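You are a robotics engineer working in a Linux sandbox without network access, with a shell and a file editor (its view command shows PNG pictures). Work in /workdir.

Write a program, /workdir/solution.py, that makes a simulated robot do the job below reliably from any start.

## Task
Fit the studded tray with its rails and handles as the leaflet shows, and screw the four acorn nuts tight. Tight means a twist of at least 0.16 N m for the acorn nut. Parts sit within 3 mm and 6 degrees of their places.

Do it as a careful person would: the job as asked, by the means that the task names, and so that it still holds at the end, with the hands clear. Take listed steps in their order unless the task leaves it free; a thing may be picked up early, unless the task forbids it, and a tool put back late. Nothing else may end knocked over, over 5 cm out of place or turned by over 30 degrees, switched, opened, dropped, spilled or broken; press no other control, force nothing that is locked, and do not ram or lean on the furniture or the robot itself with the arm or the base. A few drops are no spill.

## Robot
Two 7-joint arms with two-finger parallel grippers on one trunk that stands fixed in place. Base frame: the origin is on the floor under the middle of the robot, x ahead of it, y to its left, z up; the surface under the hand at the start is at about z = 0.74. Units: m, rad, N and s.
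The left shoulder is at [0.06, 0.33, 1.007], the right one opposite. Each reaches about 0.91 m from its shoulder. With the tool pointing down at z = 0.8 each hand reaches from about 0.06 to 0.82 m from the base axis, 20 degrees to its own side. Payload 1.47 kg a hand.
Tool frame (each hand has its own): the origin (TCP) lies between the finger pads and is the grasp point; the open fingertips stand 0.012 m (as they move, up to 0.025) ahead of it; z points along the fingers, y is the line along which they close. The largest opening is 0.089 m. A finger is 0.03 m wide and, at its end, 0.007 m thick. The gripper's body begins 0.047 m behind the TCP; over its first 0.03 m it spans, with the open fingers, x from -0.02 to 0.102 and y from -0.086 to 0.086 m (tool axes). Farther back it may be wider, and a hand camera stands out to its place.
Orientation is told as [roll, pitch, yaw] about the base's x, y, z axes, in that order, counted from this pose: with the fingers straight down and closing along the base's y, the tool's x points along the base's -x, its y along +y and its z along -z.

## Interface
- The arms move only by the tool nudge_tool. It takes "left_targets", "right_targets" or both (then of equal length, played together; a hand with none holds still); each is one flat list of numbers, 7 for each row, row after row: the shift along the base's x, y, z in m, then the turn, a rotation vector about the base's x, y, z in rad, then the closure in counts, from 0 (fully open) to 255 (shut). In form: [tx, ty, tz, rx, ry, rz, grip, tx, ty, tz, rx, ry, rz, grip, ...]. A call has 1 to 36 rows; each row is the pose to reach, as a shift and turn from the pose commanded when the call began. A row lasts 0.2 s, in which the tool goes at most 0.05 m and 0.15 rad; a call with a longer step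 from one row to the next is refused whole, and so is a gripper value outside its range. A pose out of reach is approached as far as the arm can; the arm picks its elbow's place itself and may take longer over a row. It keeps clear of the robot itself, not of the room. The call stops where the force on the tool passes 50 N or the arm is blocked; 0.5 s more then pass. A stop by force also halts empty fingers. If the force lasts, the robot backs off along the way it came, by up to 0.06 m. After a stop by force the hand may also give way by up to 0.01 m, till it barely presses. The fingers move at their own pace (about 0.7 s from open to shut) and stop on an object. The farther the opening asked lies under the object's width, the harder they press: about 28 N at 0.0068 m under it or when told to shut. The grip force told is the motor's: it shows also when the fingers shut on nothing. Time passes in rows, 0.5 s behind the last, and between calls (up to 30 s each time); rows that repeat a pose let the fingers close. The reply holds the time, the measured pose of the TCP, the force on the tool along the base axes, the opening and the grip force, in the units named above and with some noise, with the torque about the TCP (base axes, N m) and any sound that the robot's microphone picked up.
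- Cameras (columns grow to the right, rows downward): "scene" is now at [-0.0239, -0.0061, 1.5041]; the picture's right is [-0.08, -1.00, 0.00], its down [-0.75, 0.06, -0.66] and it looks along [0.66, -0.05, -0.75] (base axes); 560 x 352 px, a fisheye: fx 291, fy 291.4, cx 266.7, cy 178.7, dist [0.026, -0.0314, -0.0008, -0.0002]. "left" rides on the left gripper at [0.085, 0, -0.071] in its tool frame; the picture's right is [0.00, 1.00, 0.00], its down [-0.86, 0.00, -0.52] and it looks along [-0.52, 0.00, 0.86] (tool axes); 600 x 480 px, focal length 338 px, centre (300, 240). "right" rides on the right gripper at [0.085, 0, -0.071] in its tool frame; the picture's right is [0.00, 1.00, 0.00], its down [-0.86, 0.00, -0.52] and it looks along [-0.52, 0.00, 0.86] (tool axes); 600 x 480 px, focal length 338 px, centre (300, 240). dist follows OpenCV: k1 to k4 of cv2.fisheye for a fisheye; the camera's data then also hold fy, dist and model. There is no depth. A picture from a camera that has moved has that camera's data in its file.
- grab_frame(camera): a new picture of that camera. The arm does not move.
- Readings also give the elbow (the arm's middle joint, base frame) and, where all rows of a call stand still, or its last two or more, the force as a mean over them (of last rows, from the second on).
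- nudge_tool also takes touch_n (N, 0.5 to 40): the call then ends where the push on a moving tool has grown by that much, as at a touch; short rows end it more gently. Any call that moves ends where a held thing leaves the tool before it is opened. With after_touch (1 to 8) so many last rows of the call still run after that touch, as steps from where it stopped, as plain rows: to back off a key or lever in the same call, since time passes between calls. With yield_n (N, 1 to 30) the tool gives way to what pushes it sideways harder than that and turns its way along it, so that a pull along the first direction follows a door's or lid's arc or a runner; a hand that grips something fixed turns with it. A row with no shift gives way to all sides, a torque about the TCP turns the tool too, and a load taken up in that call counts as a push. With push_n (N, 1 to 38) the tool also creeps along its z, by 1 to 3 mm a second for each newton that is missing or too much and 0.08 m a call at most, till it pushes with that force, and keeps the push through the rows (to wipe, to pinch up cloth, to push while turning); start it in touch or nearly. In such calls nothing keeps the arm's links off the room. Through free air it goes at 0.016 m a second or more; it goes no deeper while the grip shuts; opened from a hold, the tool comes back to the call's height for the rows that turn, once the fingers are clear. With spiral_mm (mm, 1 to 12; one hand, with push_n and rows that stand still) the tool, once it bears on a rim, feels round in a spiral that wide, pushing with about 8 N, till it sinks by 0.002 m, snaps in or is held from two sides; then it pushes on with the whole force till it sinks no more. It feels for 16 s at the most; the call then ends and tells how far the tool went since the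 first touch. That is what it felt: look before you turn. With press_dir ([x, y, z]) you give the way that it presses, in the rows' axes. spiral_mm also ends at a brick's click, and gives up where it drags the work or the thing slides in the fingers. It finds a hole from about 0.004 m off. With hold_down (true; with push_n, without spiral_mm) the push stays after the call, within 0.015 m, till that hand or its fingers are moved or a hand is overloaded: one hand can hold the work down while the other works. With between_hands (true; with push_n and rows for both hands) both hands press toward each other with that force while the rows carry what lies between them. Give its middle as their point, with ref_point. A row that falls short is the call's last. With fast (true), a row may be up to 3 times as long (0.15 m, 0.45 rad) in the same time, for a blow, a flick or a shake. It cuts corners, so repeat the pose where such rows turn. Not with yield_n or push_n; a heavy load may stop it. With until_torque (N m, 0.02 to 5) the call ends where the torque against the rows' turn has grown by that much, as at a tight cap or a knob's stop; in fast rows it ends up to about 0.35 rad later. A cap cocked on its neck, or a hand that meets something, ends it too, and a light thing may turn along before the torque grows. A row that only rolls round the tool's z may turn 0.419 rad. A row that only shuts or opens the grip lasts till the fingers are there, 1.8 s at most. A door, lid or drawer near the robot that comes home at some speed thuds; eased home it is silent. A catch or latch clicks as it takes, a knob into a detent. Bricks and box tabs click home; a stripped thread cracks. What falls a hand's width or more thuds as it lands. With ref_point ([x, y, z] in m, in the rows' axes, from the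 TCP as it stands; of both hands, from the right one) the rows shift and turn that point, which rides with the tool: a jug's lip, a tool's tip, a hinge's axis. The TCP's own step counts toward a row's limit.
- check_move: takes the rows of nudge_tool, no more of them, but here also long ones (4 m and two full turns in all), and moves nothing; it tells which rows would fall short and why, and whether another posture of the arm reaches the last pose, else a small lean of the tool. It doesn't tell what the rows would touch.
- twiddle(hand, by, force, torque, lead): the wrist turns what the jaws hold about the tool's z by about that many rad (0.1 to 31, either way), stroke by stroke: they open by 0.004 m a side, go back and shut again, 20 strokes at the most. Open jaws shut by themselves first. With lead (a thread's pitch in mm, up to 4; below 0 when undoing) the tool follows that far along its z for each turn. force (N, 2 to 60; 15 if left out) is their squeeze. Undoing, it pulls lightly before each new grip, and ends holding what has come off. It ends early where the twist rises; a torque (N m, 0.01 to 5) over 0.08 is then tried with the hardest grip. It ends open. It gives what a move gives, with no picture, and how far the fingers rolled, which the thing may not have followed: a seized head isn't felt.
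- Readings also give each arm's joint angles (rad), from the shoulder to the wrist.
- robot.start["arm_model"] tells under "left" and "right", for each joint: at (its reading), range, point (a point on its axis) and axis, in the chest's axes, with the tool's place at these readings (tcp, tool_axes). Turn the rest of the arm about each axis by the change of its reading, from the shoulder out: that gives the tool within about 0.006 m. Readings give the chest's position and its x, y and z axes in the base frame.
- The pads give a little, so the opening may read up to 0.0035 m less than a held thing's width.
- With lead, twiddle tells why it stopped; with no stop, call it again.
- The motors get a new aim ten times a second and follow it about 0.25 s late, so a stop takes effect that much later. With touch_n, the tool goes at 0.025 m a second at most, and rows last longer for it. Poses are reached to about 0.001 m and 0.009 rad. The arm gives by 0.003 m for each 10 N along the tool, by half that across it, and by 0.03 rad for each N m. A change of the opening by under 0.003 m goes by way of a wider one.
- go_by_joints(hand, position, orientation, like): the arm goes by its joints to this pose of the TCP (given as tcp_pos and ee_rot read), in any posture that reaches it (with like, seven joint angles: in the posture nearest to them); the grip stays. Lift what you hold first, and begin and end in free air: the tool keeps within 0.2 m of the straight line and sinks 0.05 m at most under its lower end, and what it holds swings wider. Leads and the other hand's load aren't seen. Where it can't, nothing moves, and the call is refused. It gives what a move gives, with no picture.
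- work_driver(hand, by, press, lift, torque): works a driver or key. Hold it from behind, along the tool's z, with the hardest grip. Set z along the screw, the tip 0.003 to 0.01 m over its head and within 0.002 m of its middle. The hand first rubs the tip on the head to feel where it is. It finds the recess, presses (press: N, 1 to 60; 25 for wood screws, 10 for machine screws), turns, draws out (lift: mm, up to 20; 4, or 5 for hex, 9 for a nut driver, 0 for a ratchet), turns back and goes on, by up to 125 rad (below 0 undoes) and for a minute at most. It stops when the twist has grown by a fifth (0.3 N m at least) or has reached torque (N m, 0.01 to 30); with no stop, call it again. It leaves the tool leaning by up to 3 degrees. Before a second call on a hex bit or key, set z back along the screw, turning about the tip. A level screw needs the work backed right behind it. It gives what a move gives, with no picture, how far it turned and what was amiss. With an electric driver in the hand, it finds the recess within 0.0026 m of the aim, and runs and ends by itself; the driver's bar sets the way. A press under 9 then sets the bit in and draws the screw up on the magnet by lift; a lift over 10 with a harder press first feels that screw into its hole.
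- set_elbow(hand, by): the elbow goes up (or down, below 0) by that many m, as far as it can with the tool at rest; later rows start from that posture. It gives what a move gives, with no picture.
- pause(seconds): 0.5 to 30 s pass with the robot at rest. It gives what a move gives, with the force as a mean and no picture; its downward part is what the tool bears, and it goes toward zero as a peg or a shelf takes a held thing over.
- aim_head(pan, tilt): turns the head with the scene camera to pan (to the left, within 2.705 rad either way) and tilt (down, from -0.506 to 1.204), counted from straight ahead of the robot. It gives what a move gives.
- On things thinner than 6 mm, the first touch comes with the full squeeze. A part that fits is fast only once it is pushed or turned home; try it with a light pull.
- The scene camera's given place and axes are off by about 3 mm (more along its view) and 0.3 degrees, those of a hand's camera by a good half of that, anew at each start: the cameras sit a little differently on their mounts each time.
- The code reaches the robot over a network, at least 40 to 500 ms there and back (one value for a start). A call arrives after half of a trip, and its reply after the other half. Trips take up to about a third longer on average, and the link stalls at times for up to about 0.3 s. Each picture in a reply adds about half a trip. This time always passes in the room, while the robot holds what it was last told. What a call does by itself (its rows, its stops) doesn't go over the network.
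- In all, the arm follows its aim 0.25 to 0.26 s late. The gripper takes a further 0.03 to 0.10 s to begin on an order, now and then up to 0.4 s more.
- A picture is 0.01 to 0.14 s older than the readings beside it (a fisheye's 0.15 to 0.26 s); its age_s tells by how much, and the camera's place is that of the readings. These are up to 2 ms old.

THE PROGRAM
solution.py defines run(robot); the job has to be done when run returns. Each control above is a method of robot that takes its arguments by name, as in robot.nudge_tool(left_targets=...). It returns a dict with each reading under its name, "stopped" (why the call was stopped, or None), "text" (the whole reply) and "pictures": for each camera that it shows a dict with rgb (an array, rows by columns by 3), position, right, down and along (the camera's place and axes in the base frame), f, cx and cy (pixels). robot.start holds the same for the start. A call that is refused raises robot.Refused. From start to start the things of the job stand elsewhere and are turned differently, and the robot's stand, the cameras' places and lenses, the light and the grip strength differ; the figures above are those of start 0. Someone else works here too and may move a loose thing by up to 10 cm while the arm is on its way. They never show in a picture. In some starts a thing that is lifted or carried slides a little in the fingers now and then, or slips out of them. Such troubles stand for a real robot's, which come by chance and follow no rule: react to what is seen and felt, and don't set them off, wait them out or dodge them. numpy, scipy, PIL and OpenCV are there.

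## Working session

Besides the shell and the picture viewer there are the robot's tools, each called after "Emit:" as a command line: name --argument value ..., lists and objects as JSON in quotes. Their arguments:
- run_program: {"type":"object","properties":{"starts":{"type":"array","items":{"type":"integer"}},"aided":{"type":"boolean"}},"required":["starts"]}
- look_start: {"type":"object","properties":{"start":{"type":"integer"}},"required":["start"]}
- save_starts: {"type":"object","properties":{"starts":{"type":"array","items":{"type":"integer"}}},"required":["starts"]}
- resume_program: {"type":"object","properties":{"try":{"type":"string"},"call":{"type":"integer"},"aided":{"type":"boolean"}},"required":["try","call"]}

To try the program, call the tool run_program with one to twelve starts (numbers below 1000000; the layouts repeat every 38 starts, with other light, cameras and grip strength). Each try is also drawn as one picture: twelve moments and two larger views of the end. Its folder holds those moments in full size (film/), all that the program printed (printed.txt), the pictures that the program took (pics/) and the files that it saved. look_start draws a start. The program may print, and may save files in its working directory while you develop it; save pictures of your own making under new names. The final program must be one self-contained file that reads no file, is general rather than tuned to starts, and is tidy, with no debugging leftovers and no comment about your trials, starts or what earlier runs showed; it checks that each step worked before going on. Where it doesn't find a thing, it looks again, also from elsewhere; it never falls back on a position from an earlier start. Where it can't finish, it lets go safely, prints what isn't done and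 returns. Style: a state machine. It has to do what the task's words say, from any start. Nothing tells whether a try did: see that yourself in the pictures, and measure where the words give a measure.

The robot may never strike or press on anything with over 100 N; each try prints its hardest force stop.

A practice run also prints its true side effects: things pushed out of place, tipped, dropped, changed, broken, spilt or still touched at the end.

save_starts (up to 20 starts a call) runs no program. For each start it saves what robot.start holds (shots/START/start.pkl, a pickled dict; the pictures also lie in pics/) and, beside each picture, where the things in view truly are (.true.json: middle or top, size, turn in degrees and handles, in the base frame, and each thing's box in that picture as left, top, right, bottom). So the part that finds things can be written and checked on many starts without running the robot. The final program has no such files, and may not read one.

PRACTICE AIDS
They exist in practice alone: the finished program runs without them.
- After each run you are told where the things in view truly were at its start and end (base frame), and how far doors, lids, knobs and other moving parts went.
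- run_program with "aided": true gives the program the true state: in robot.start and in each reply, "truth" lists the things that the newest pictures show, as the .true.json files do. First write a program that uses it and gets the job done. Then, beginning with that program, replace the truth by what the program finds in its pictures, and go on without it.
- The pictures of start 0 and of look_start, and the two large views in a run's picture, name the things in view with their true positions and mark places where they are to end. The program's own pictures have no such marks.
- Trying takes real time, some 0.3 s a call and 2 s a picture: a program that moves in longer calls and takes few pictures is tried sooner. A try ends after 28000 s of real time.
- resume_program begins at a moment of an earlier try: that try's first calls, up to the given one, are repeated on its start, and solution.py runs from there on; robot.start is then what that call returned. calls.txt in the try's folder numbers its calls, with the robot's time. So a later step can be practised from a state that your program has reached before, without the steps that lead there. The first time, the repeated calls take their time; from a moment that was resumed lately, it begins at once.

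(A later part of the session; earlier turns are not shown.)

Emit:
run_program --starts '[27,28,29,33,34,35,37,58,52,44]' --aided true

```text
start 27: the program ran to its end; ended at 2247 s after 1166 calls; force stops 0; side effects: none; picture: runs/024_start27/film.png
truly, at the start (base frame, m): studded tray middle [0.485, 0.13, 0.784], turned -90.0 degrees; brass baluster middle [0.334, 0.441, 0.754], turned -137.0 degrees; brass baluster middle [0.368, 0.322, 0.766], turned -136.0 degrees; brass baluster middle [0.384, 0.478, 0.754], turned 161.0 degrees; brass baluster middle [0.594, 0.291, 0.766], turned 21.0 degrees; side rail middle [0.633, 0.13, 0.764], turned -90.0 degrees; arched handle middle [0.564, 0.367, 0.777], turned 9.0 degrees; side rail middle [0.677, 0.13, 0.764], turned -90.0 degrees; arched handle middle [0.638, -0.139, 0.777], turned 24.0 degrees; acorn nut middle [0.311, 0.161, 0.755], turned 91.0 degrees; acorn nut middle [0.41, -0.214, 0.755], turned -99.0 degrees; acorn nut middle [0.348, -0.194, 0.755], turned 78.0 degrees; acorn nut middle [0.371, -0.039, 0.767], turned -163.0 degrees; green work board middle [0.515, 0.13, 0.75], turned -90.0 degrees
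truly, at the end (base frame, m): studded tray middle [0.485, 0.13, 0.784], turned -90.0 degrees; brass baluster middle [0.413, 0.01, 0.777], turned 163.0 degrees; brass baluster middle [0.557, 0.249, 0.777], turned 29.0 degrees; brass baluster middle [0.414, 0.25, 0.777], turned -162.0 degrees; brass baluster middle [0.557, 0.009, 0.777], turned -122.0 degrees; side rail middle [0.412, 0.13, 0.795], turned -90.0 degrees; arched handle middle [0.486, 0.25, 0.824], turned 0.0 degrees; side rail middle [0.558, 0.129, 0.795], turned 90.0 degrees; arched handle middle [0.484, 0.01, 0.824], turned 180.0 degrees; acorn nut middle [0.437, -0.04, 0.767], turned 117.0 degrees; acorn nut middle [0.41, -0.214, 0.755], turned -99.0 degrees; acorn nut middle [0.348, -0.194, 0.755], turned 78.0 degrees; acorn nut middle [0.51, -0.037, 0.765], turned -9.0 degrees; brown carton left wall middle [0.465, -0.54, 0.748], turned to 2.0 degrees (shut 90.0, open 0.0); brown carton left bottom flap middle [0.388, -0.54, 0.748], turned to 0.0 degrees (shut 90.0, open 0.0); brown carton left top flap middle [0.543, -0.54, 0.748], turned to 0.0 degrees (shut 90.0, open 0.0)
truly, parts that move: brown carton left wall turns from 90 (shut) to 0 (open) degrees: 2 at the start, 2 to 2 on the way, 2 at the end; brown carton left bottom flap turns from 90 (shut) to 0 (open) degrees: 0 at the start, 0 to 0 on the way, 0 at the end; brown carton left top flap turns from 90 (shut) to 0 (open) degrees: 0 at the start, 0 to 0 on the way, 0 at the end; brown carton front bottom flap turns from 90 (shut) to 0 (open) degrees: 0 at the start, 0 to 0 on the way, 0 at the end
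carry: dropped
confirm: the rail is not on its seat
carry: dropped
carry: dropped
carry: dropped
carry: dropped
carry: dropped
carry: dropped
carry: dropped
carry: dropped
carry: dropped
carry: dropped
carry: dropped
carry: dropped
Not done: 4 x nut

start 28: the program ran to its end; ended at 1278 s after 701 calls; force stops 0; side effects: none; picture: runs/024_start28/film.png
truly, at the start (base frame, m): studded tray middle [0.485, -0.02, 0.784], turned -90.0 degrees; brass baluster middle [0.309, 0.195, 0.749], turned 89.0 degrees; brass baluster middle [0.633, 0.229, 0.766], turned 51.0 degrees; brass baluster middle [0.42, 0.258, 0.766], turned -156.0 degrees; brass baluster middle [0.374, 0.16, 0.766], turned 180.0 degrees; side rail middle [0.633, -0.02, 0.764], turned -90.0 degrees; arched handle middle [0.485, 0.17, 0.777], turned 0.0 degrees; side rail middle [0.677, -0.02, 0.764], turned -90.0 degrees; arched handle middle [0.485, -0.21, 0.777], turned 0.0 degrees; acorn nut middle [0.656, -0.183, 0.767], turned -105.0 degrees; acorn nut middle [0.492, -0.351, 0.755], turned 119.0 degrees; acorn nut middle [0.327, -0.331, 0.755], turned -53.0 degrees; acorn nut middle [0.449, -0.278, 0.767], turned 167.0 degrees; green work board middle [0.515, -0.02, 0.75], turned -90.0 degrees; tumbler middle [0.575, -0.382, 0.769], turned -90.0 degrees; tumbler middle [0.575, -0.463, 0.769], turned -90.0 degrees
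truly, at the end (base frame, m): studded tray middle [0.485, -0.019, 0.784], turned -90.0 degrees; brass baluster middle [0.413, -0.139, 0.777], turned 104.0 degrees; brass baluster middle [0.412, 0.1, 0.777], turned -84.0 degrees; brass baluster middle [0.556, 0.102, 0.777], turned 92.0 degrees; brass baluster middle [0.556, -0.139, 0.777], turned 67.0 degrees; side rail middle [0.592, -0.019, 0.756], turned -90.0 degrees; arched handle middle [0.485, 0.17, 0.777], turned 0.0 degrees; side rail middle [0.583, -0.019, 0.763], turned -90.0 degrees; arched handle middle [0.485, -0.21, 0.777], turned 0.0 degrees; acorn nut middle [0.656, -0.183, 0.767], turned -105.0 degrees; acorn nut middle [0.492, -0.351, 0.755], turned 119.0 degrees; acorn nut middle [0.327, -0.331, 0.755], turned -53.0 degrees; acorn nut middle [0.449, -0.278, 0.767], turned 167.0 degrees; tumbler middle [0.575, -0.544, 0.769], turned -90.0 degrees; tumbler middle [0.575, -0.463, 0.769], turned -90.0 degrees; brown carton left wall middle [0.465, -0.69, 0.748], turned to 2.0 degrees (shut 90.0, open 0.0)
truly, parts that move: brown carton left wall turns from 90 (shut) to 0 (open) degrees: 2 at the start, 2 to 2 on the way, 2 at the end; brown carton left bottom flap turns from 90 (shut) to 0 (open) degrees: 0 at the start, 0 to 0 on the way, 0 at the end
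carry: dropped
confirm: the rail is not on its seat
carry: dropped
confirm: the rail is not on its seat
choose: no hand can get at a rail
survey: the tray is not where it was
survey: the tray is not where it was
survey: the tray is not where it was
survey: the tray is not where it was
choose: no hand can get at a rail
choose: no hand can get at a rail
Not done: 2 x rail, 2 x handle, 4 x nut

start 29: the program ran to its end; ended at 2196 s after 1160 calls; force stops 0; side effects: none; picture: runs/024_start29/film.png
truly, at the start (base frame, m): studded tray middle [0.495, -0.005, 0.784], turned 92.0 degrees; brass baluster middle [0.325, 0.291, 0.749], turned -121.0 degrees; brass baluster middle [0.32, 0.085, 0.754], turned 97.0 degrees; brass baluster middle [0.421, 0.302, 0.754], turned -169.0 degrees; brass baluster middle [0.455, 0.208, 0.766], turned 119.0 degrees; side rail middle [0.633, -0.02, 0.764], turned -90.0 degrees; arched handle middle [0.485, 0.17, 0.777], turned 0.0 degrees; side rail middle [0.677, -0.02, 0.764], turned -90.0 degrees; arched handle middle [0.485, -0.21, 0.777], turned 0.0 degrees; acorn nut middle [0.347, -0.141, 0.767], turned 69.0 degrees; acorn nut middle [0.601, -0.297, 0.767], turned 86.0 degrees; acorn nut middle [0.393, -0.333, 0.755], turned -10.0 degrees; acorn nut middle [0.484, -0.332, 0.755], turned 101.0 degrees; tumbler middle [0.575, -0.382, 0.769], turned -90.0 degrees; green work board middle [0.515, -0.02, 0.75], turned -90.0 degrees; tumbler middle [0.656, -0.382, 0.769], turned -90.0 degrees
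truly, at the end (base frame, m): studded tray middle [0.495, -0.004, 0.784], turned 92.0 degrees; brass baluster middle [0.563, 0.118, 0.777], turned 28.0 degrees; brass baluster middle [0.418, 0.113, 0.777], turned 54.0 degrees; side rail middle [0.567, -0.001, 0.795], turned 92.0 degrees; arched handle middle [0.489, 0.091, 0.787], turned -2.0 degrees; side rail middle [0.423, -0.007, 0.795], turned -88.0 degrees; arched handle middle [0.49, 0.115, 0.824], turned 2.0 degrees; acorn nut middle [0.347, -0.141, 0.767], turned 69.0 degrees; acorn nut middle [0.601, -0.297, 0.767], turned 86.0 degrees; acorn nut middle [0.393, -0.333, 0.755], turned -10.0 degrees; acorn nut middle [0.484, -0.332, 0.755], turned 101.0 degrees; tumbler middle [0.575, -0.544, 0.769], turned -90.0 degrees; tumbler middle [0.575, -0.463, 0.769], turned -90.0 degrees; brown carton left wall middle [0.465, -0.69, 0.748], turned to 2.0 degrees (shut 90.0, open 0.0); brown carton left bottom flap middle [0.388, -0.69, 0.748], turned to 0.0 degrees (shut 90.0, open 0.0); brown carton left top flap middle [0.543, -0.69, 0.748], turned to 0.0 degrees (shut 90.0, open 0.0)
truly, parts that move: brown carton left wall turns from 90 (shut) to 0 (open) degrees: 2 at the start, 2 to 2 on the way, 2 at the end; brown carton left bottom flap turns from 90 (shut) to 0 (open) degrees: 0 at the start, 0 to 0 on the way, 0 at the end; brown carton left top flap turns from 90 (shut) to 0 (open) degrees: 0 at the start, 0 to 0 on the way, 0 at the end
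carry: dropped
confirm: the rail is not on its seat
carry: dropped
carry: dropped
confirm: the rail is not on its seat
carry: dropped
carry: dropped
confirm: the rail is not on its seat
carry: dropped
carry: dropped
carry: the handle has slid in the fingers
slide_on: the handle does not go onto its stud
choose: no loose handle is in sight
choose: no loose handle is in sight
choose: no loose handle is in sight
Not done: 1 x handle, 4 x nut

start 33: the program ran to its end; ended at 1858 s after 928 calls; force stops 0; side effects: none; picture: runs/024_start33/film.png
truly, at the start (base frame, m): studded tray middle [0.588, 0.148, 0.784], turned 92.0 degrees; brass baluster middle [0.441, 0.332, 0.766], turned -3.0 degrees; brass baluster middle [0.569, 0.452, 0.754], turned 71.0 degrees; brass baluster middle [0.768, 0.323, 0.766], turned -114.0 degrees; brass baluster middle [0.517, 0.44, 0.754], turned -156.0 degrees; side rail middle [0.733, 0.13, 0.764], turned -90.0 degrees; arched handle middle [0.585, 0.32, 0.777], turned 0.0 degrees; side rail middle [0.777, 0.13, 0.764], turned -90.0 degrees; arched handle middle [0.585, -0.06, 0.777], turned 0.0 degrees; acorn nut middle [0.469, -0.035, 0.767], turned 71.0 degrees; acorn nut middle [0.567, -0.096, 0.767], turned 13.0 degrees; acorn nut middle [0.41, 0.017, 0.755], turned 90.0 degrees; acorn nut middle [0.776, -0.089, 0.767], turned 52.0 degrees
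truly, at the end (base frame, m): studded tray middle [0.588, 0.148, 0.784], turned 92.0 degrees; brass baluster middle [0.52, 0.025, 0.777], turned 119.0 degrees; brass baluster middle [0.512, 0.265, 0.777], turned -128.0 degrees; brass baluster middle [0.665, 0.031, 0.777], turned 151.0 degrees; brass baluster middle [0.656, 0.27, 0.777], turned -18.0 degrees; side rail middle [0.516, 0.145, 0.795], turned 92.0 degrees; arched handle middle [0.589, 0.051, 0.824], turned 3.0 degrees; side rail middle [0.66, 0.151, 0.795], turned -88.0 degrees; arched handle middle [0.584, 0.268, 0.824], turned 2.0 degrees; acorn nut middle [0.469, -0.035, 0.767], turned 71.0 degrees; acorn nut middle [0.567, -0.096, 0.767], turned 13.0 degrees; acorn nut middle [0.41, 0.017, 0.755], turned 90.0 degrees; brown carton left bottom flap middle [0.488, -0.54, 0.748], turned to 0.0 degrees (shut 90.0, open 0.0); brown carton front bottom flap middle [0.484, -0.57, 0.742], turned to 0.0 degrees (shut 90.0, open 0.0); brown carton left wall middle [0.565, -0.54, 0.748], turned to 2.0 degrees (shut 90.0, open 0.0); brown carton back bottom flap middle [0.484, -0.71, 0.751], turned to 0.0 degrees (shut 90.0, open 0.0)
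truly, parts that move: brown carton left bottom flap turns from 90 (shut) to 0 (open) degrees: 0 at the start, 0 to 0 on the way, 0 at the end; brown carton front bottom flap turns from 90 (shut) to 0 (open) degrees: 0 at the start, 0 to 0 on the way, 0 at the end; brown carton left wall turns from 90 (shut) to 0 (open) degrees: 2 at the start, 2 to 2 on the way, 2 at the end; brown carton left top flap turns from 90 (shut) to 0 (open) degrees: 0 at the start, 0 to 0 on the way, 0 at the end; brown carton back bottom flap turns from 90 (shut) to 0 (open) degrees: 0 at the start, 0 to 0 on the way, 0 at the end; brown carton back wall turns from 90 (shut) to 0 (open) degrees: 178 at the start, 178 to 178 on the way, 178 at the end
pick: the baluster has moved
inspect: the baluster is not where it was
inspect: the baluster is not where it was
carry: dropped
confirm: the rail is not on its seat
carry: dropped
carry: dropped
carry: dropped
carry: dropped
carry: dropped
confirm: the handle is not on its seat
inspect: the handle is not where it was
choose: no loose handle is in sight
choose: no loose handle is in sight
choose: no loose handle is in sight
Not done: 1 x handle, 4 x nut

start 34: the program ran to its end; ended at 2339 s after 1243 calls; force stops 0; side effects: none; picture: runs/024_start34/film.png
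truly, at the start (base frame, m): studded tray middle [0.435, 0.097, 0.784], turned -90.0 degrees; brass baluster middle [0.352, 0.297, 0.766], turned 12.0 degrees; brass baluster middle [0.386, 0.262, 0.766], turned -103.0 degrees; brass baluster middle [0.287, 0.389, 0.766], turned 48.0 degrees; brass baluster middle [0.318, 0.205, 0.766], turned -41.0 degrees; side rail middle [0.583, 0.097, 0.764], turned -90.0 degrees; arched handle middle [0.496, 0.297, 0.777], turned 7.0 degrees; side rail middle [0.627, 0.097, 0.764], turned -90.0 degrees; arched handle middle [0.337, -0.265, 0.765], turned -9.0 degrees; acorn nut middle [0.597, -0.167, 0.767], turned -1.0 degrees; acorn nut middle [0.288, -0.01, 0.767], turned -40.0 degrees; acorn nut middle [0.433, -0.187, 0.767], turned 52.0 degrees; acorn nut middle [0.491, -0.2, 0.767], turned -93.0 degrees; green work board middle [0.465, 0.097, 0.75], turned -90.0 degrees; tumbler middle [0.525, -0.282, 0.769], turned -90.0 degrees; tumbler middle [0.606, -0.282, 0.769], turned -90.0 degrees
truly, at the end (base frame, m): studded tray middle [0.435, 0.096, 0.784], turned -90.0 degrees; brass baluster middle [0.508, 0.215, 0.777], turned 147.0 degrees; brass baluster middle [0.505, -0.025, 0.777], turned -7.0 degrees; brass baluster middle [0.364, 0.216, 0.777], turned 17.0 degrees; brass baluster middle [0.361, -0.024, 0.777], turned -176.0 degrees; side rail middle [0.362, 0.097, 0.795], turned -90.0 degrees; arched handle middle [0.434, -0.024, 0.824], turned 0.0 degrees; side rail middle [0.506, 0.095, 0.795], turned 89.0 degrees; arched handle middle [0.436, 0.217, 0.824], turned 0.0 degrees; acorn nut middle [0.597, -0.167, 0.767], turned -1.0 degrees; acorn nut middle [0.395, 0.037, 0.778], turned 167.0 degrees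; acorn nut middle [0.436, -0.186, 0.767], turned 53.0 degrees; acorn nut middle [0.49, -0.2, 0.767], turned -93.0 degrees; shipping label middle [0.643, -0.57, 0.815], turned -90.0 degrees; brown carton left top flap middle [0.493, -0.59, 0.748], turned to 0.0 degrees (shut 90.0, open 0.0); brown carton left wall middle [0.415, -0.59, 0.748], turned to 2.0 degrees (shut 90.0, open 0.0)
truly, parts that move: brown carton left top flap turns from 90 (shut) to 0 (open) degrees: 0 at the start, 0 to 0 on the way, 0 at the end; brown carton left wall turns from 90 (shut) to 0 (open) degrees: 2 at the start, 2 to 2 on the way, 2 at the end; brown carton left bottom flap turns from 90 (shut) to 0 (open) degrees: 0 at the start, 0 to 0 on the way, 0 at the end; brown carton front top flap turns from 90 (shut) to 0 (open) degrees: 0 at the start, 0 to 0 on the way, 0 at the end; brown carton front bottom flap turns from 90 (shut) to 0 (open) degrees: 0 at the start, 0 to 0 on the way, 0 at the end
carry: dropped
carry: dropped
carry: dropped
carry: dropped
confirm: the rail is not on its seat
carry: dropped
carry: dropped
carry: dropped
carry: dropped
carry: dropped
carry: dropped
confirm: the nut is not on its seat
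carry: dropped
carry: dropped
carry: dropped
Not done: 4 x nut

start 35: the program ran to its end; ended at 3330 s after 1520 calls; force stops 0; side effects: none; picture: runs/024_start35/film.png
truly, at the start (base frame, m): studded tray middle [0.435, 0.08, 0.784], turned -90.0 degrees; brass baluster middle [0.313, 0.226, 0.766], turned -56.0 degrees; brass baluster middle [0.256, 0.212, 0.754], turned -100.0 degrees; brass baluster middle [0.598, 0.295, 0.766], turned -171.0 degrees; brass baluster middle [0.391, 0.279, 0.766], turned -107.0 degrees; side rail middle [0.583, 0.08, 0.764], turned -90.0 degrees; arched handle middle [0.351, 0.397, 0.772], turned -166.0 degrees; side rail middle [0.627, 0.08, 0.764], turned -90.0 degrees; arched handle middle [0.507, -0.108, 0.777], turned -173.0 degrees; acorn nut middle [0.347, -0.261, 0.755], turned 3.0 degrees; acorn nut middle [0.304, -0.238, 0.755], turned -14.0 degrees; acorn nut middle [0.407, -0.189, 0.767], turned 19.0 degrees; acorn nut middle [0.457, -0.271, 0.755], turned 44.0 degrees; green work board middle [0.465, 0.08, 0.75], turned -90.0 degrees; tumbler middle [0.525, -0.282, 0.769], turned -90.0 degrees; tumbler middle [0.606, -0.282, 0.769], turned -90.0 degrees
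truly, at the end (base frame, m): studded tray middle [0.435, 0.08, 0.784], turned -90.0 degrees; brass baluster middle [0.363, 0.2, 0.777], turned 34.0 degrees; brass baluster middle [0.509, 0.2, 0.777], turned 154.0 degrees; brass baluster middle [0.508, -0.041, 0.777], turned -89.0 degrees; brass baluster middle [0.362, -0.04, 0.777], turned 140.0 degrees; side rail middle [0.363, 0.079, 0.795], turned 90.0 degrees; arched handle middle [0.437, 0.2, 0.824], turned 0.0 degrees; side rail middle [0.508, 0.079, 0.795], turned 90.0 degrees; arched handle middle [0.435, -0.04, 0.824], turned 180.0 degrees; acorn nut middle [0.347, -0.261, 0.755], turned 3.0 degrees; acorn nut middle [0.304, -0.238, 0.755], turned -14.0 degrees; acorn nut middle [0.419, -0.08, 0.764], turned -150.0 degrees; acorn nut middle [0.457, -0.271, 0.755], turned 44.0 degrees; shipping label middle [0.643, -0.57, 0.815], turned -90.0 degrees; brown carton left top flap middle [0.492, -0.59, 0.748], turned to 0.0 degrees (shut 90.0, open 0.0); brown carton left wall middle [0.415, -0.59, 0.748], turned to 2.0 degrees (shut 90.0, open 0.0)
truly, parts that move: brown carton left top flap turns from 90 (shut) to 0 (open) degrees: 0 at the start, 0 to 0 on the way, 0 at the end; brown carton left wall turns from 90 (shut) to 0 (open) degrees: 2 at the start, 2 to 2 on the way, 2 at the end
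carry: dropped
carry: dropped
survey: the board is not in sight
confirm: the rail is not on its seat
carry: dropped
carry: dropped
confirm: the rail is not on its seat
carry: dropped
choose: no hand can get at a rail
choose: no hand can get at a rail
carry: dropped
survey: the board is not in sight
carry: dropped
confirm: the handle is not on its seat
carry: dropped
confirm: the handle is not on its seat
carry: dropped
confirm: the handle is not on its seat
carry: dropped
confirm: the nut is not on its seat
carry: dropped
carry: dropped
carry: dropped
survey: the board is not in sight
Not done: 4 x nut

start 37: the program ran to its end; ended at 2045 s after 1037 calls; force stops 0; side effects: none; picture: runs/024_start37/film.png
truly, at the start (base frame, m): studded tray middle [0.459, 0.021, 0.784], turned 0.0 degrees; brass baluster middle [0.462, 0.283, 0.766], turned 151.0 degrees; brass baluster middle [0.331, 0.158, 0.766], turned -24.0 degrees; brass baluster middle [0.309, 0.375, 0.754], turned 159.0 degrees; brass baluster middle [0.505, 0.268, 0.766], turned 158.0 degrees; side rail middle [0.628, 0.073, 0.764], turned -88.0 degrees; arched handle middle [0.517, 0.162, 0.777], turned 172.0 degrees; side rail middle [0.672, 0.074, 0.764], turned -88.0 degrees; arched handle middle [0.486, -0.122, 0.777], turned 2.0 degrees; acorn nut middle [0.519, -0.29, 0.755], turned 72.0 degrees; acorn nut middle [0.385, -0.248, 0.755], turned 77.0 degrees; acorn nut middle [0.466, -0.211, 0.767], turned -121.0 degrees; acorn nut middle [0.642, -0.179, 0.767], turned -27.0 degrees; green work board middle [0.51, 0.069, 0.75], turned -88.0 degrees; tumbler middle [0.575, -0.332, 0.769], turned -90.0 degrees; tumbler middle [0.656, -0.332, 0.769], turned -90.0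 degrees
truly, at the end (base frame, m): studded tray middle [0.458, 0.021, 0.784], turned 0.0 degrees; brass baluster middle [0.579, -0.05, 0.777], turned -54.0 degrees; brass baluster middle [0.338, 0.094, 0.777], turned -62.0 degrees; brass baluster middle [0.577, 0.093, 0.777], turned 70.0 degrees; side rail middle [0.458, -0.051, 0.795], turned 1.0 degrees; arched handle middle [0.578, 0.022, 0.824], turned 90.0 degrees; side rail middle [0.458, 0.093, 0.795], turned 0.0 degrees; arched handle middle [0.332, 0.003, 0.781], turned -84.0 degrees; acorn nut middle [0.519, -0.29, 0.755], turned 72.0 degrees; acorn nut middle [0.385, -0.248, 0.755], turned 77.0 degrees; acorn nut middle [0.466, -0.211, 0.767], turned -121.0 degrees; acorn nut middle [0.642, -0.179, 0.767], turned -27.0 degrees; tumbler middle [0.575, -0.494, 0.769], turned -90.0 degrees; brown carton left wall middle [0.465, -0.64, 0.748], turned to 2.0 degrees (shut 90.0, open 0.0); brown carton left bottom flap middle [0.388, -0.64, 0.748], turned to 0.0 degrees (shut 90.0, open 0.0); brown carton left top flap middle [0.543, -0.64, 0.748], turned to 0.0 degrees (shut 90.0, open 0.0)
truly, parts that move: brown carton left wall turns from 90 (shut) to 0 (open) degrees: 2 at the start, 2 to 2 on the way, 2 at the end; brown carton left bottom flap turns from 90 (shut) to 0 (open) degrees: 0 at the start, 0 to 0 on the way, 0 at the end; brown carton left top flap turns from 90 (shut) to 0 (open) degrees: 0 at the start, 0 to 0 on the way, 0 at the end
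carry: the baluster has left the fingers
confirm: the baluster is not on its seat
carry: dropped
carry: dropped
carry: dropped
confirm: the rail is not on its seat
carry: dropped
carry: dropped
carry: dropped
carry: dropped
carry: dropped
confirm: the handle is not on its seat
choose: no hand can get at a handle
choose: no loose handle is in sight
choose: no loose handle is in sight
Not done: 1 x handle, 4 x nut

start 58: the program ran to its end; ended at 1220 s after 601 calls; force stops 0; side effects: none; picture: runs/024_start58/film.png
truly, at the start (base frame, m): studded tray middle [0.637, 0.025, 0.784], turned -89.0 degrees; brass baluster middle [0.484, 0.286, 0.766], turned -169.0 degrees; brass baluster middle [0.503, 0.25, 0.766], turned 78.0 degrees; brass baluster middle [0.475, 0.178, 0.754], turned -6.0 degrees; brass baluster middle [0.679, 0.195, 0.766], turned -89.0 degrees; side rail middle [0.785, 0.028, 0.764], turned -89.0 degrees; arched handle middle [0.561, 0.384, 0.765], turned -153.0 degrees; side rail middle [0.829, 0.029, 0.764], turned -89.0 degrees; arched handle middle [0.641, -0.165, 0.777], turned 1.0 degrees; acorn nut middle [0.657, -0.227, 0.767], turned 120.0 degrees; acorn nut middle [0.596, -0.294, 0.755], turned 142.0 degrees; acorn nut middle [0.519, -0.147, 0.767], turned 159.0 degrees; acorn nut middle [0.471, -0.103, 0.755], turned 25.0 degrees; green work board middle [0.667, 0.025, 0.75], turned -89.0 degrees; tumbler middle [0.725, -0.332, 0.769], turned -90.0 degrees
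truly, at the end (base frame, m): studded tray middle [0.637, 0.025, 0.784], turned -89.0 degrees; brass baluster middle [0.562, 0.143, 0.777], turned 49.0 degrees; brass baluster middle [0.568, -0.097, 0.777], turned 72.0 degrees; brass baluster middle [0.707, 0.146, 0.777], turned -79.0 degrees; side rail middle [0.535, 0.107, 0.765], turned 178.0 degrees; arched handle middle [0.561, 0.384, 0.765], turned -153.0 degrees; side rail middle [0.742, 0.1, 0.764], turned -110.0 degrees; arched handle middle [0.641, -0.165, 0.777], turned 1.0 degrees; acorn nut middle [0.657, -0.227, 0.767], turned 120.0 degrees; acorn nut middle [0.596, -0.294, 0.755], turned 142.0 degrees; acorn nut middle [0.519, -0.147, 0.767], turned 159.0 degrees; acorn nut middle [0.471, -0.103, 0.755], turned 25.0 degrees; brown carton left bottom flap middle [0.538, -0.64, 0.748], turned to 0.0 degrees (shut 90.0, open 0.0); brown carton front bottom flap middle [0.534, -0.67, 0.742], turned to 0.0 degrees (shut 90.0, open 0.0); brown carton left wall middle [0.615, -0.64, 0.748], turned to 2.0 degrees (shut 90.0, open 0.0); brown carton middle [0.615, -0.67, 0.742], turned -90.0 degrees
truly, parts that move: brown carton left bottom flap turns from 90 (shut) to 0 (open) degrees: 0 at the start, 0 to 0 on the way, 0 at the end; brown carton front bottom flap turns from 90 (shut) to 0 (open) degrees: 0 at the start, 0 to 0 on the way, 0 at the end; brown carton left wall turns from 90 (shut) to 0 (open) degrees: 2 at the start, 2 to 2 on the way, 2 at the end; brown carton left top flap turns from 90 (shut) to 0 (open) degrees: 0 at the start, 0 to 0 on the way, 0 at the end
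carry: the left arm was stopped: stopped in row 6 (left hand): the held thing left the tool; the commanded pose is now the measured one
confirm: the baluster is not on its seat
pick: the baluster has moved
inspect: the baluster is not where it was
carry: dropped
carry: dropped
choose: no hand can get at a rail
choose: no hand can get at a rail
choose: no hand can get at a rail
Not done: 2 x rail, 2 x handle, 4 x nut

start 52: the program ran to its end; ended at 1918 s after 993 calls; force stops 0; side effects: none; picture: runs/024_start52/film.png
truly, at the start (base frame, m): studded tray middle [0.58, -0.072, 0.784], turned -108.0 degrees; brass baluster middle [0.74, 0.137, 0.766], turned -175.0 degrees; brass baluster middle [0.736, -0.099, 0.766], turned -16.0 degrees; brass baluster middle [0.542, 0.222, 0.766], turned -129.0 degrees; brass baluster middle [0.516, 0.146, 0.766], turned -164.0 degrees; side rail middle [0.783, -0.07, 0.764], turned -90.0 degrees; arched handle middle [0.635, 0.12, 0.777], turned 0.0 degrees; side rail middle [0.827, -0.07, 0.764], turned -90.0 degrees; arched handle middle [0.635, -0.26, 0.777], turned 0.0 degrees; acorn nut middle [0.577, -0.314, 0.767], turned -78.0 degrees; acorn nut middle [0.616, -0.423, 0.755], turned -2.0 degrees; acorn nut middle [0.49, -0.405, 0.752], turned 0.0 degrees; acorn nut middle [0.716, -0.306, 0.767], turned 77.0 degrees
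truly, at the end (base frame, m): studded tray middle [0.599, -0.066, 0.784], turned -106.0 degrees; brass baluster middle [0.701, 0.03, 0.777], turned 169.0 degrees; brass baluster middle [0.497, -0.162, 0.777], turned 151.0 degrees; brass baluster middle [0.563, 0.069, 0.777], turned -120.0 degrees; side rail middle [0.53, -0.047, 0.795], turned -106.0 degrees; arched handle middle [0.628, -0.002, 0.782], turned 116.0 degrees; side rail middle [0.668, -0.086, 0.795], turned 74.0 degrees; arched handle middle [0.567, -0.182, 0.824], turned -16.0 degrees; acorn nut middle [0.577, -0.314, 0.767], turned -78.0 degrees; acorn nut middle [0.616, -0.423, 0.755], turned -2.0 degrees; acorn nut middle [0.49, -0.405, 0.752], turned 0.0 degrees; acorn nut middle [0.716, -0.306, 0.767], turned 77.0 degrees; wing nut middle [0.503, 0.675, 0.753], turned -90.0 degrees; brown carton left bottom flap middle [0.538, -0.74, 0.748], turned to 0.0 degrees (shut 90.0, open 0.0); clamp strap middle [0.503, 0.77, 0.746], turned -90.0 degrees; brown carton front bottom flap middle [0.534, -0.77, 0.742], turned to 0.0 degrees (shut 90.0, open 0.0)
truly, parts that move: brown carton left bottom flap turns from 90 (shut) to 0 (open) degrees: 0 at the start, 0 to 0 on the way, 0 at the end; brown carton front bottom flap turns from 90 (shut) to 0 (open) degrees: 0 at the start, 0 to 0 on the way, 0 at the end; brown carton left wall turns from 90 (shut) to 0 (open) degrees: 2 at the start, 2 to 2 on the way, 2 at the end
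pick: the baluster has moved
inspect: the baluster is not where it was
carry: dropped
carry: dropped
carry: dropped
carry: dropped
pick: the fingers did not get the rail
pick: the fingers did not get the rail
carry: dropped
carry: dropped
carry: dropped
carry: dropped
choose: no loose handle is in sight
choose: no loose handle is in sight
choose: no loose handle is in sight
Not done: 1 x handle, 4 x nut

start 44: the program ran to its end; ended at 1280 s after 710 calls; force stops 0; side effects: none; picture: runs/024_start44/film.png
truly, at the start (base frame, m): studded tray middle [0.554, 0.041, 0.784], turned -15.0 degrees; brass baluster middle [0.544, 0.329, 0.766], turned 70.0 degrees; brass baluster middle [0.418, 0.32, 0.754], turned 146.0 degrees; brass baluster middle [0.543, 0.285, 0.766], turned -1.0 degrees; brass baluster middle [0.578, 0.195, 0.766], turned 116.0 degrees; side rail middle [0.737, 0.047, 0.764], turned -90.0 degrees; arched handle middle [0.589, 0.237, 0.777], turned 0.0 degrees; side rail middle [0.781, 0.047, 0.764], turned -90.0 degrees; arched handle middle [0.586, -0.192, 0.776], turned -80.0 degrees; acorn nut middle [0.516, -0.252, 0.767], turned 82.0 degrees; acorn nut middle [0.741, -0.292, 0.752], turned -78.0 degrees; acorn nut middle [0.443, -0.217, 0.767], turned 24.0 degrees; acorn nut middle [0.714, -0.142, 0.767], turned -157.0 degrees; green work board middle [0.619, 0.047, 0.75], turned -90.0 degrees; tumbler middle [0.675, -0.332, 0.769], turned -90.0 degrees
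truly, at the end (base frame, m): studded tray middle [0.579, 0.026, 0.784], turned -8.0 degrees; brass baluster middle [0.708, 0.081, 0.777], turned -109.0 degrees; side rail middle [0.639, 0.082, 0.767], turned -156.0 degrees; arched handle middle [0.589, 0.237, 0.777], turned 0.0 degrees; side rail middle [0.656, 0.138, 0.77], turned -24.0 degrees; arched handle middle [0.586, -0.192, 0.776], turned -80.0 degrees; acorn nut middle [0.516, -0.252, 0.767], turned 82.0 degrees; acorn nut middle [0.443, -0.217, 0.767], turned 24.0 degrees; brown carton left bottom flap middle [0.488, -0.64, 0.748], turned to 0.0 degrees (shut 90.0, open 0.0); brown carton front bottom flap middle [0.484, -0.67, 0.742], turned to 0.0 degrees (shut 90.0, open 0.0); brown carton left wall middle [0.565, -0.64, 0.748], turned to 2.0 degrees (shut 90.0, open 0.0); tumbler middle [0.675, -0.494, 0.769], turned -90.0 degrees; brown carton left top flap middle [0.643, -0.64, 0.748], turned to 0.0 degrees (shut 90.0, open 0.0); wing nut middle [0.453, 0.775, 0.753], turned -90.0 degrees; tumbler middle [0.675, -0.413, 0.769], turned -90.0 degrees; brown carton back bottom flap middle [0.484, -0.81, 0.751], turned to 0.0 degrees (shut 90.0, open 0.0)
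truly, parts that move: brown carton left bottom flap turns from 90 (shut) to 0 (open) degrees: 0 at the start, 0 to 0 on the way, 0 at the end; brown carton front bottom flap turns from 90 (shut) to 0 (open) degrees: 0 at the start, 0 to 0 on the way, 0 at the end; brown carton left wall turns from 90 (shut) to 0 (open) degrees: 2 at the start, 2 to 2 on the way, 2 at the end; brown carton left top flap turns from 90 (shut) to 0 (open) degrees: 0 at the start, 0 to 0 on the way, 0 at the end; brown carton back bottom flap turns from 90 (shut) to 0 (open) degrees: 0 at the start, 0 to 0 on the way, 0 at the end
carry: dropped
carry: dropped
pick: the fingers did not get the rail
pick: the fingers did not get the rail
pick: the fingers did not get the rail
pick: the fingers did not get the rail
pick: the fingers did not get the rail
pick: the fingers did not get the rail
pick: the fingers did not get the rail
pick: the fingers did not get the rail
pick: the fingers did not get the rail
pick: the fingers did not get the rail
pick: the fingers did not get the rail
pick: the fingers did not get the rail
pick: the fingers did not get the rail
pick: the fingers did not get the rail
pick: the fingers did not get the rail
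pick: the fingers did not get the rail
pick: the fingers did not get the rail
pick: the fingers did not get the rail
pick: the fingers did not get the rail
pick: the fingers did not get the rail
pick: the fingers did not get the rail
Not done: 2 x rail, 2 x handle, 4 x nut
```

```bash
cd /workdir; ls; wc -l src/*; ls runs | tail -30; cat build.sh lg.sh
```

```text
__pycache__
base0.py
build.sh
lg.sh
pics
runs
shots
solution.py
src
start0
tmp
tools.py
  199 src/a_geometry.py
  416 src/b_vision.py
  159 src/c_arm.py
   27 src/collect.py
  160 src/core.py
  104 src/d_terrain.py
   48 src/dev.py
  169 src/e_planner.py
  479 src/f_job.py
   14 src/test1.py
 1775 total
021_start53
021_start57
021_start58
021_start64
021_start70
021_start74
022_start53
022_start70
023_start11
023_start16
023_start18
023_start21
023_start24
023_start25
023_start3
023_start44
023_start50
023_start58
023_start7
023_start74
024_start27
024_start28
024_start29
024_start33
024_start34
024_start35
024_start37
024_start44
024_start52
024_start58
#!/bin/bash
# ./build.sh dev : with logging;  ./build.sh : final
cd /workdir
if [ "$1" = dev ]; then cat src/[a-z]_*.py src/dev.py $2 > solution.py; else cat src/[a-z]_*.py | grep -v '#DEV$' > solution.py; fi
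python -m py_compile solution.py && wc -l solution.py
#!/bin/bash
# lg.sh RUN FROM_CLOCK TO_CLOCK [grep -v pattern]
awk -v a=$2 -v b=$3 '/^==/{t=$3} t>=a && t<=b' /workdir/runs/$1/log.txt | grep -v -e kept -e '== choose' -e "${4:-zzzz}" | sed -e 's/; the commanded.*//' -e 's/stopped in row/row/' -e 's/ ([a-z]* hand)//' -e 's/  */ /g' -e 's/0000 / /g' -e 's/array//' -e 's/\([0-9]\.[0-9][0-9][0-9][0-9]\)[0-9]*/\1/g' | cut -c1-200
```

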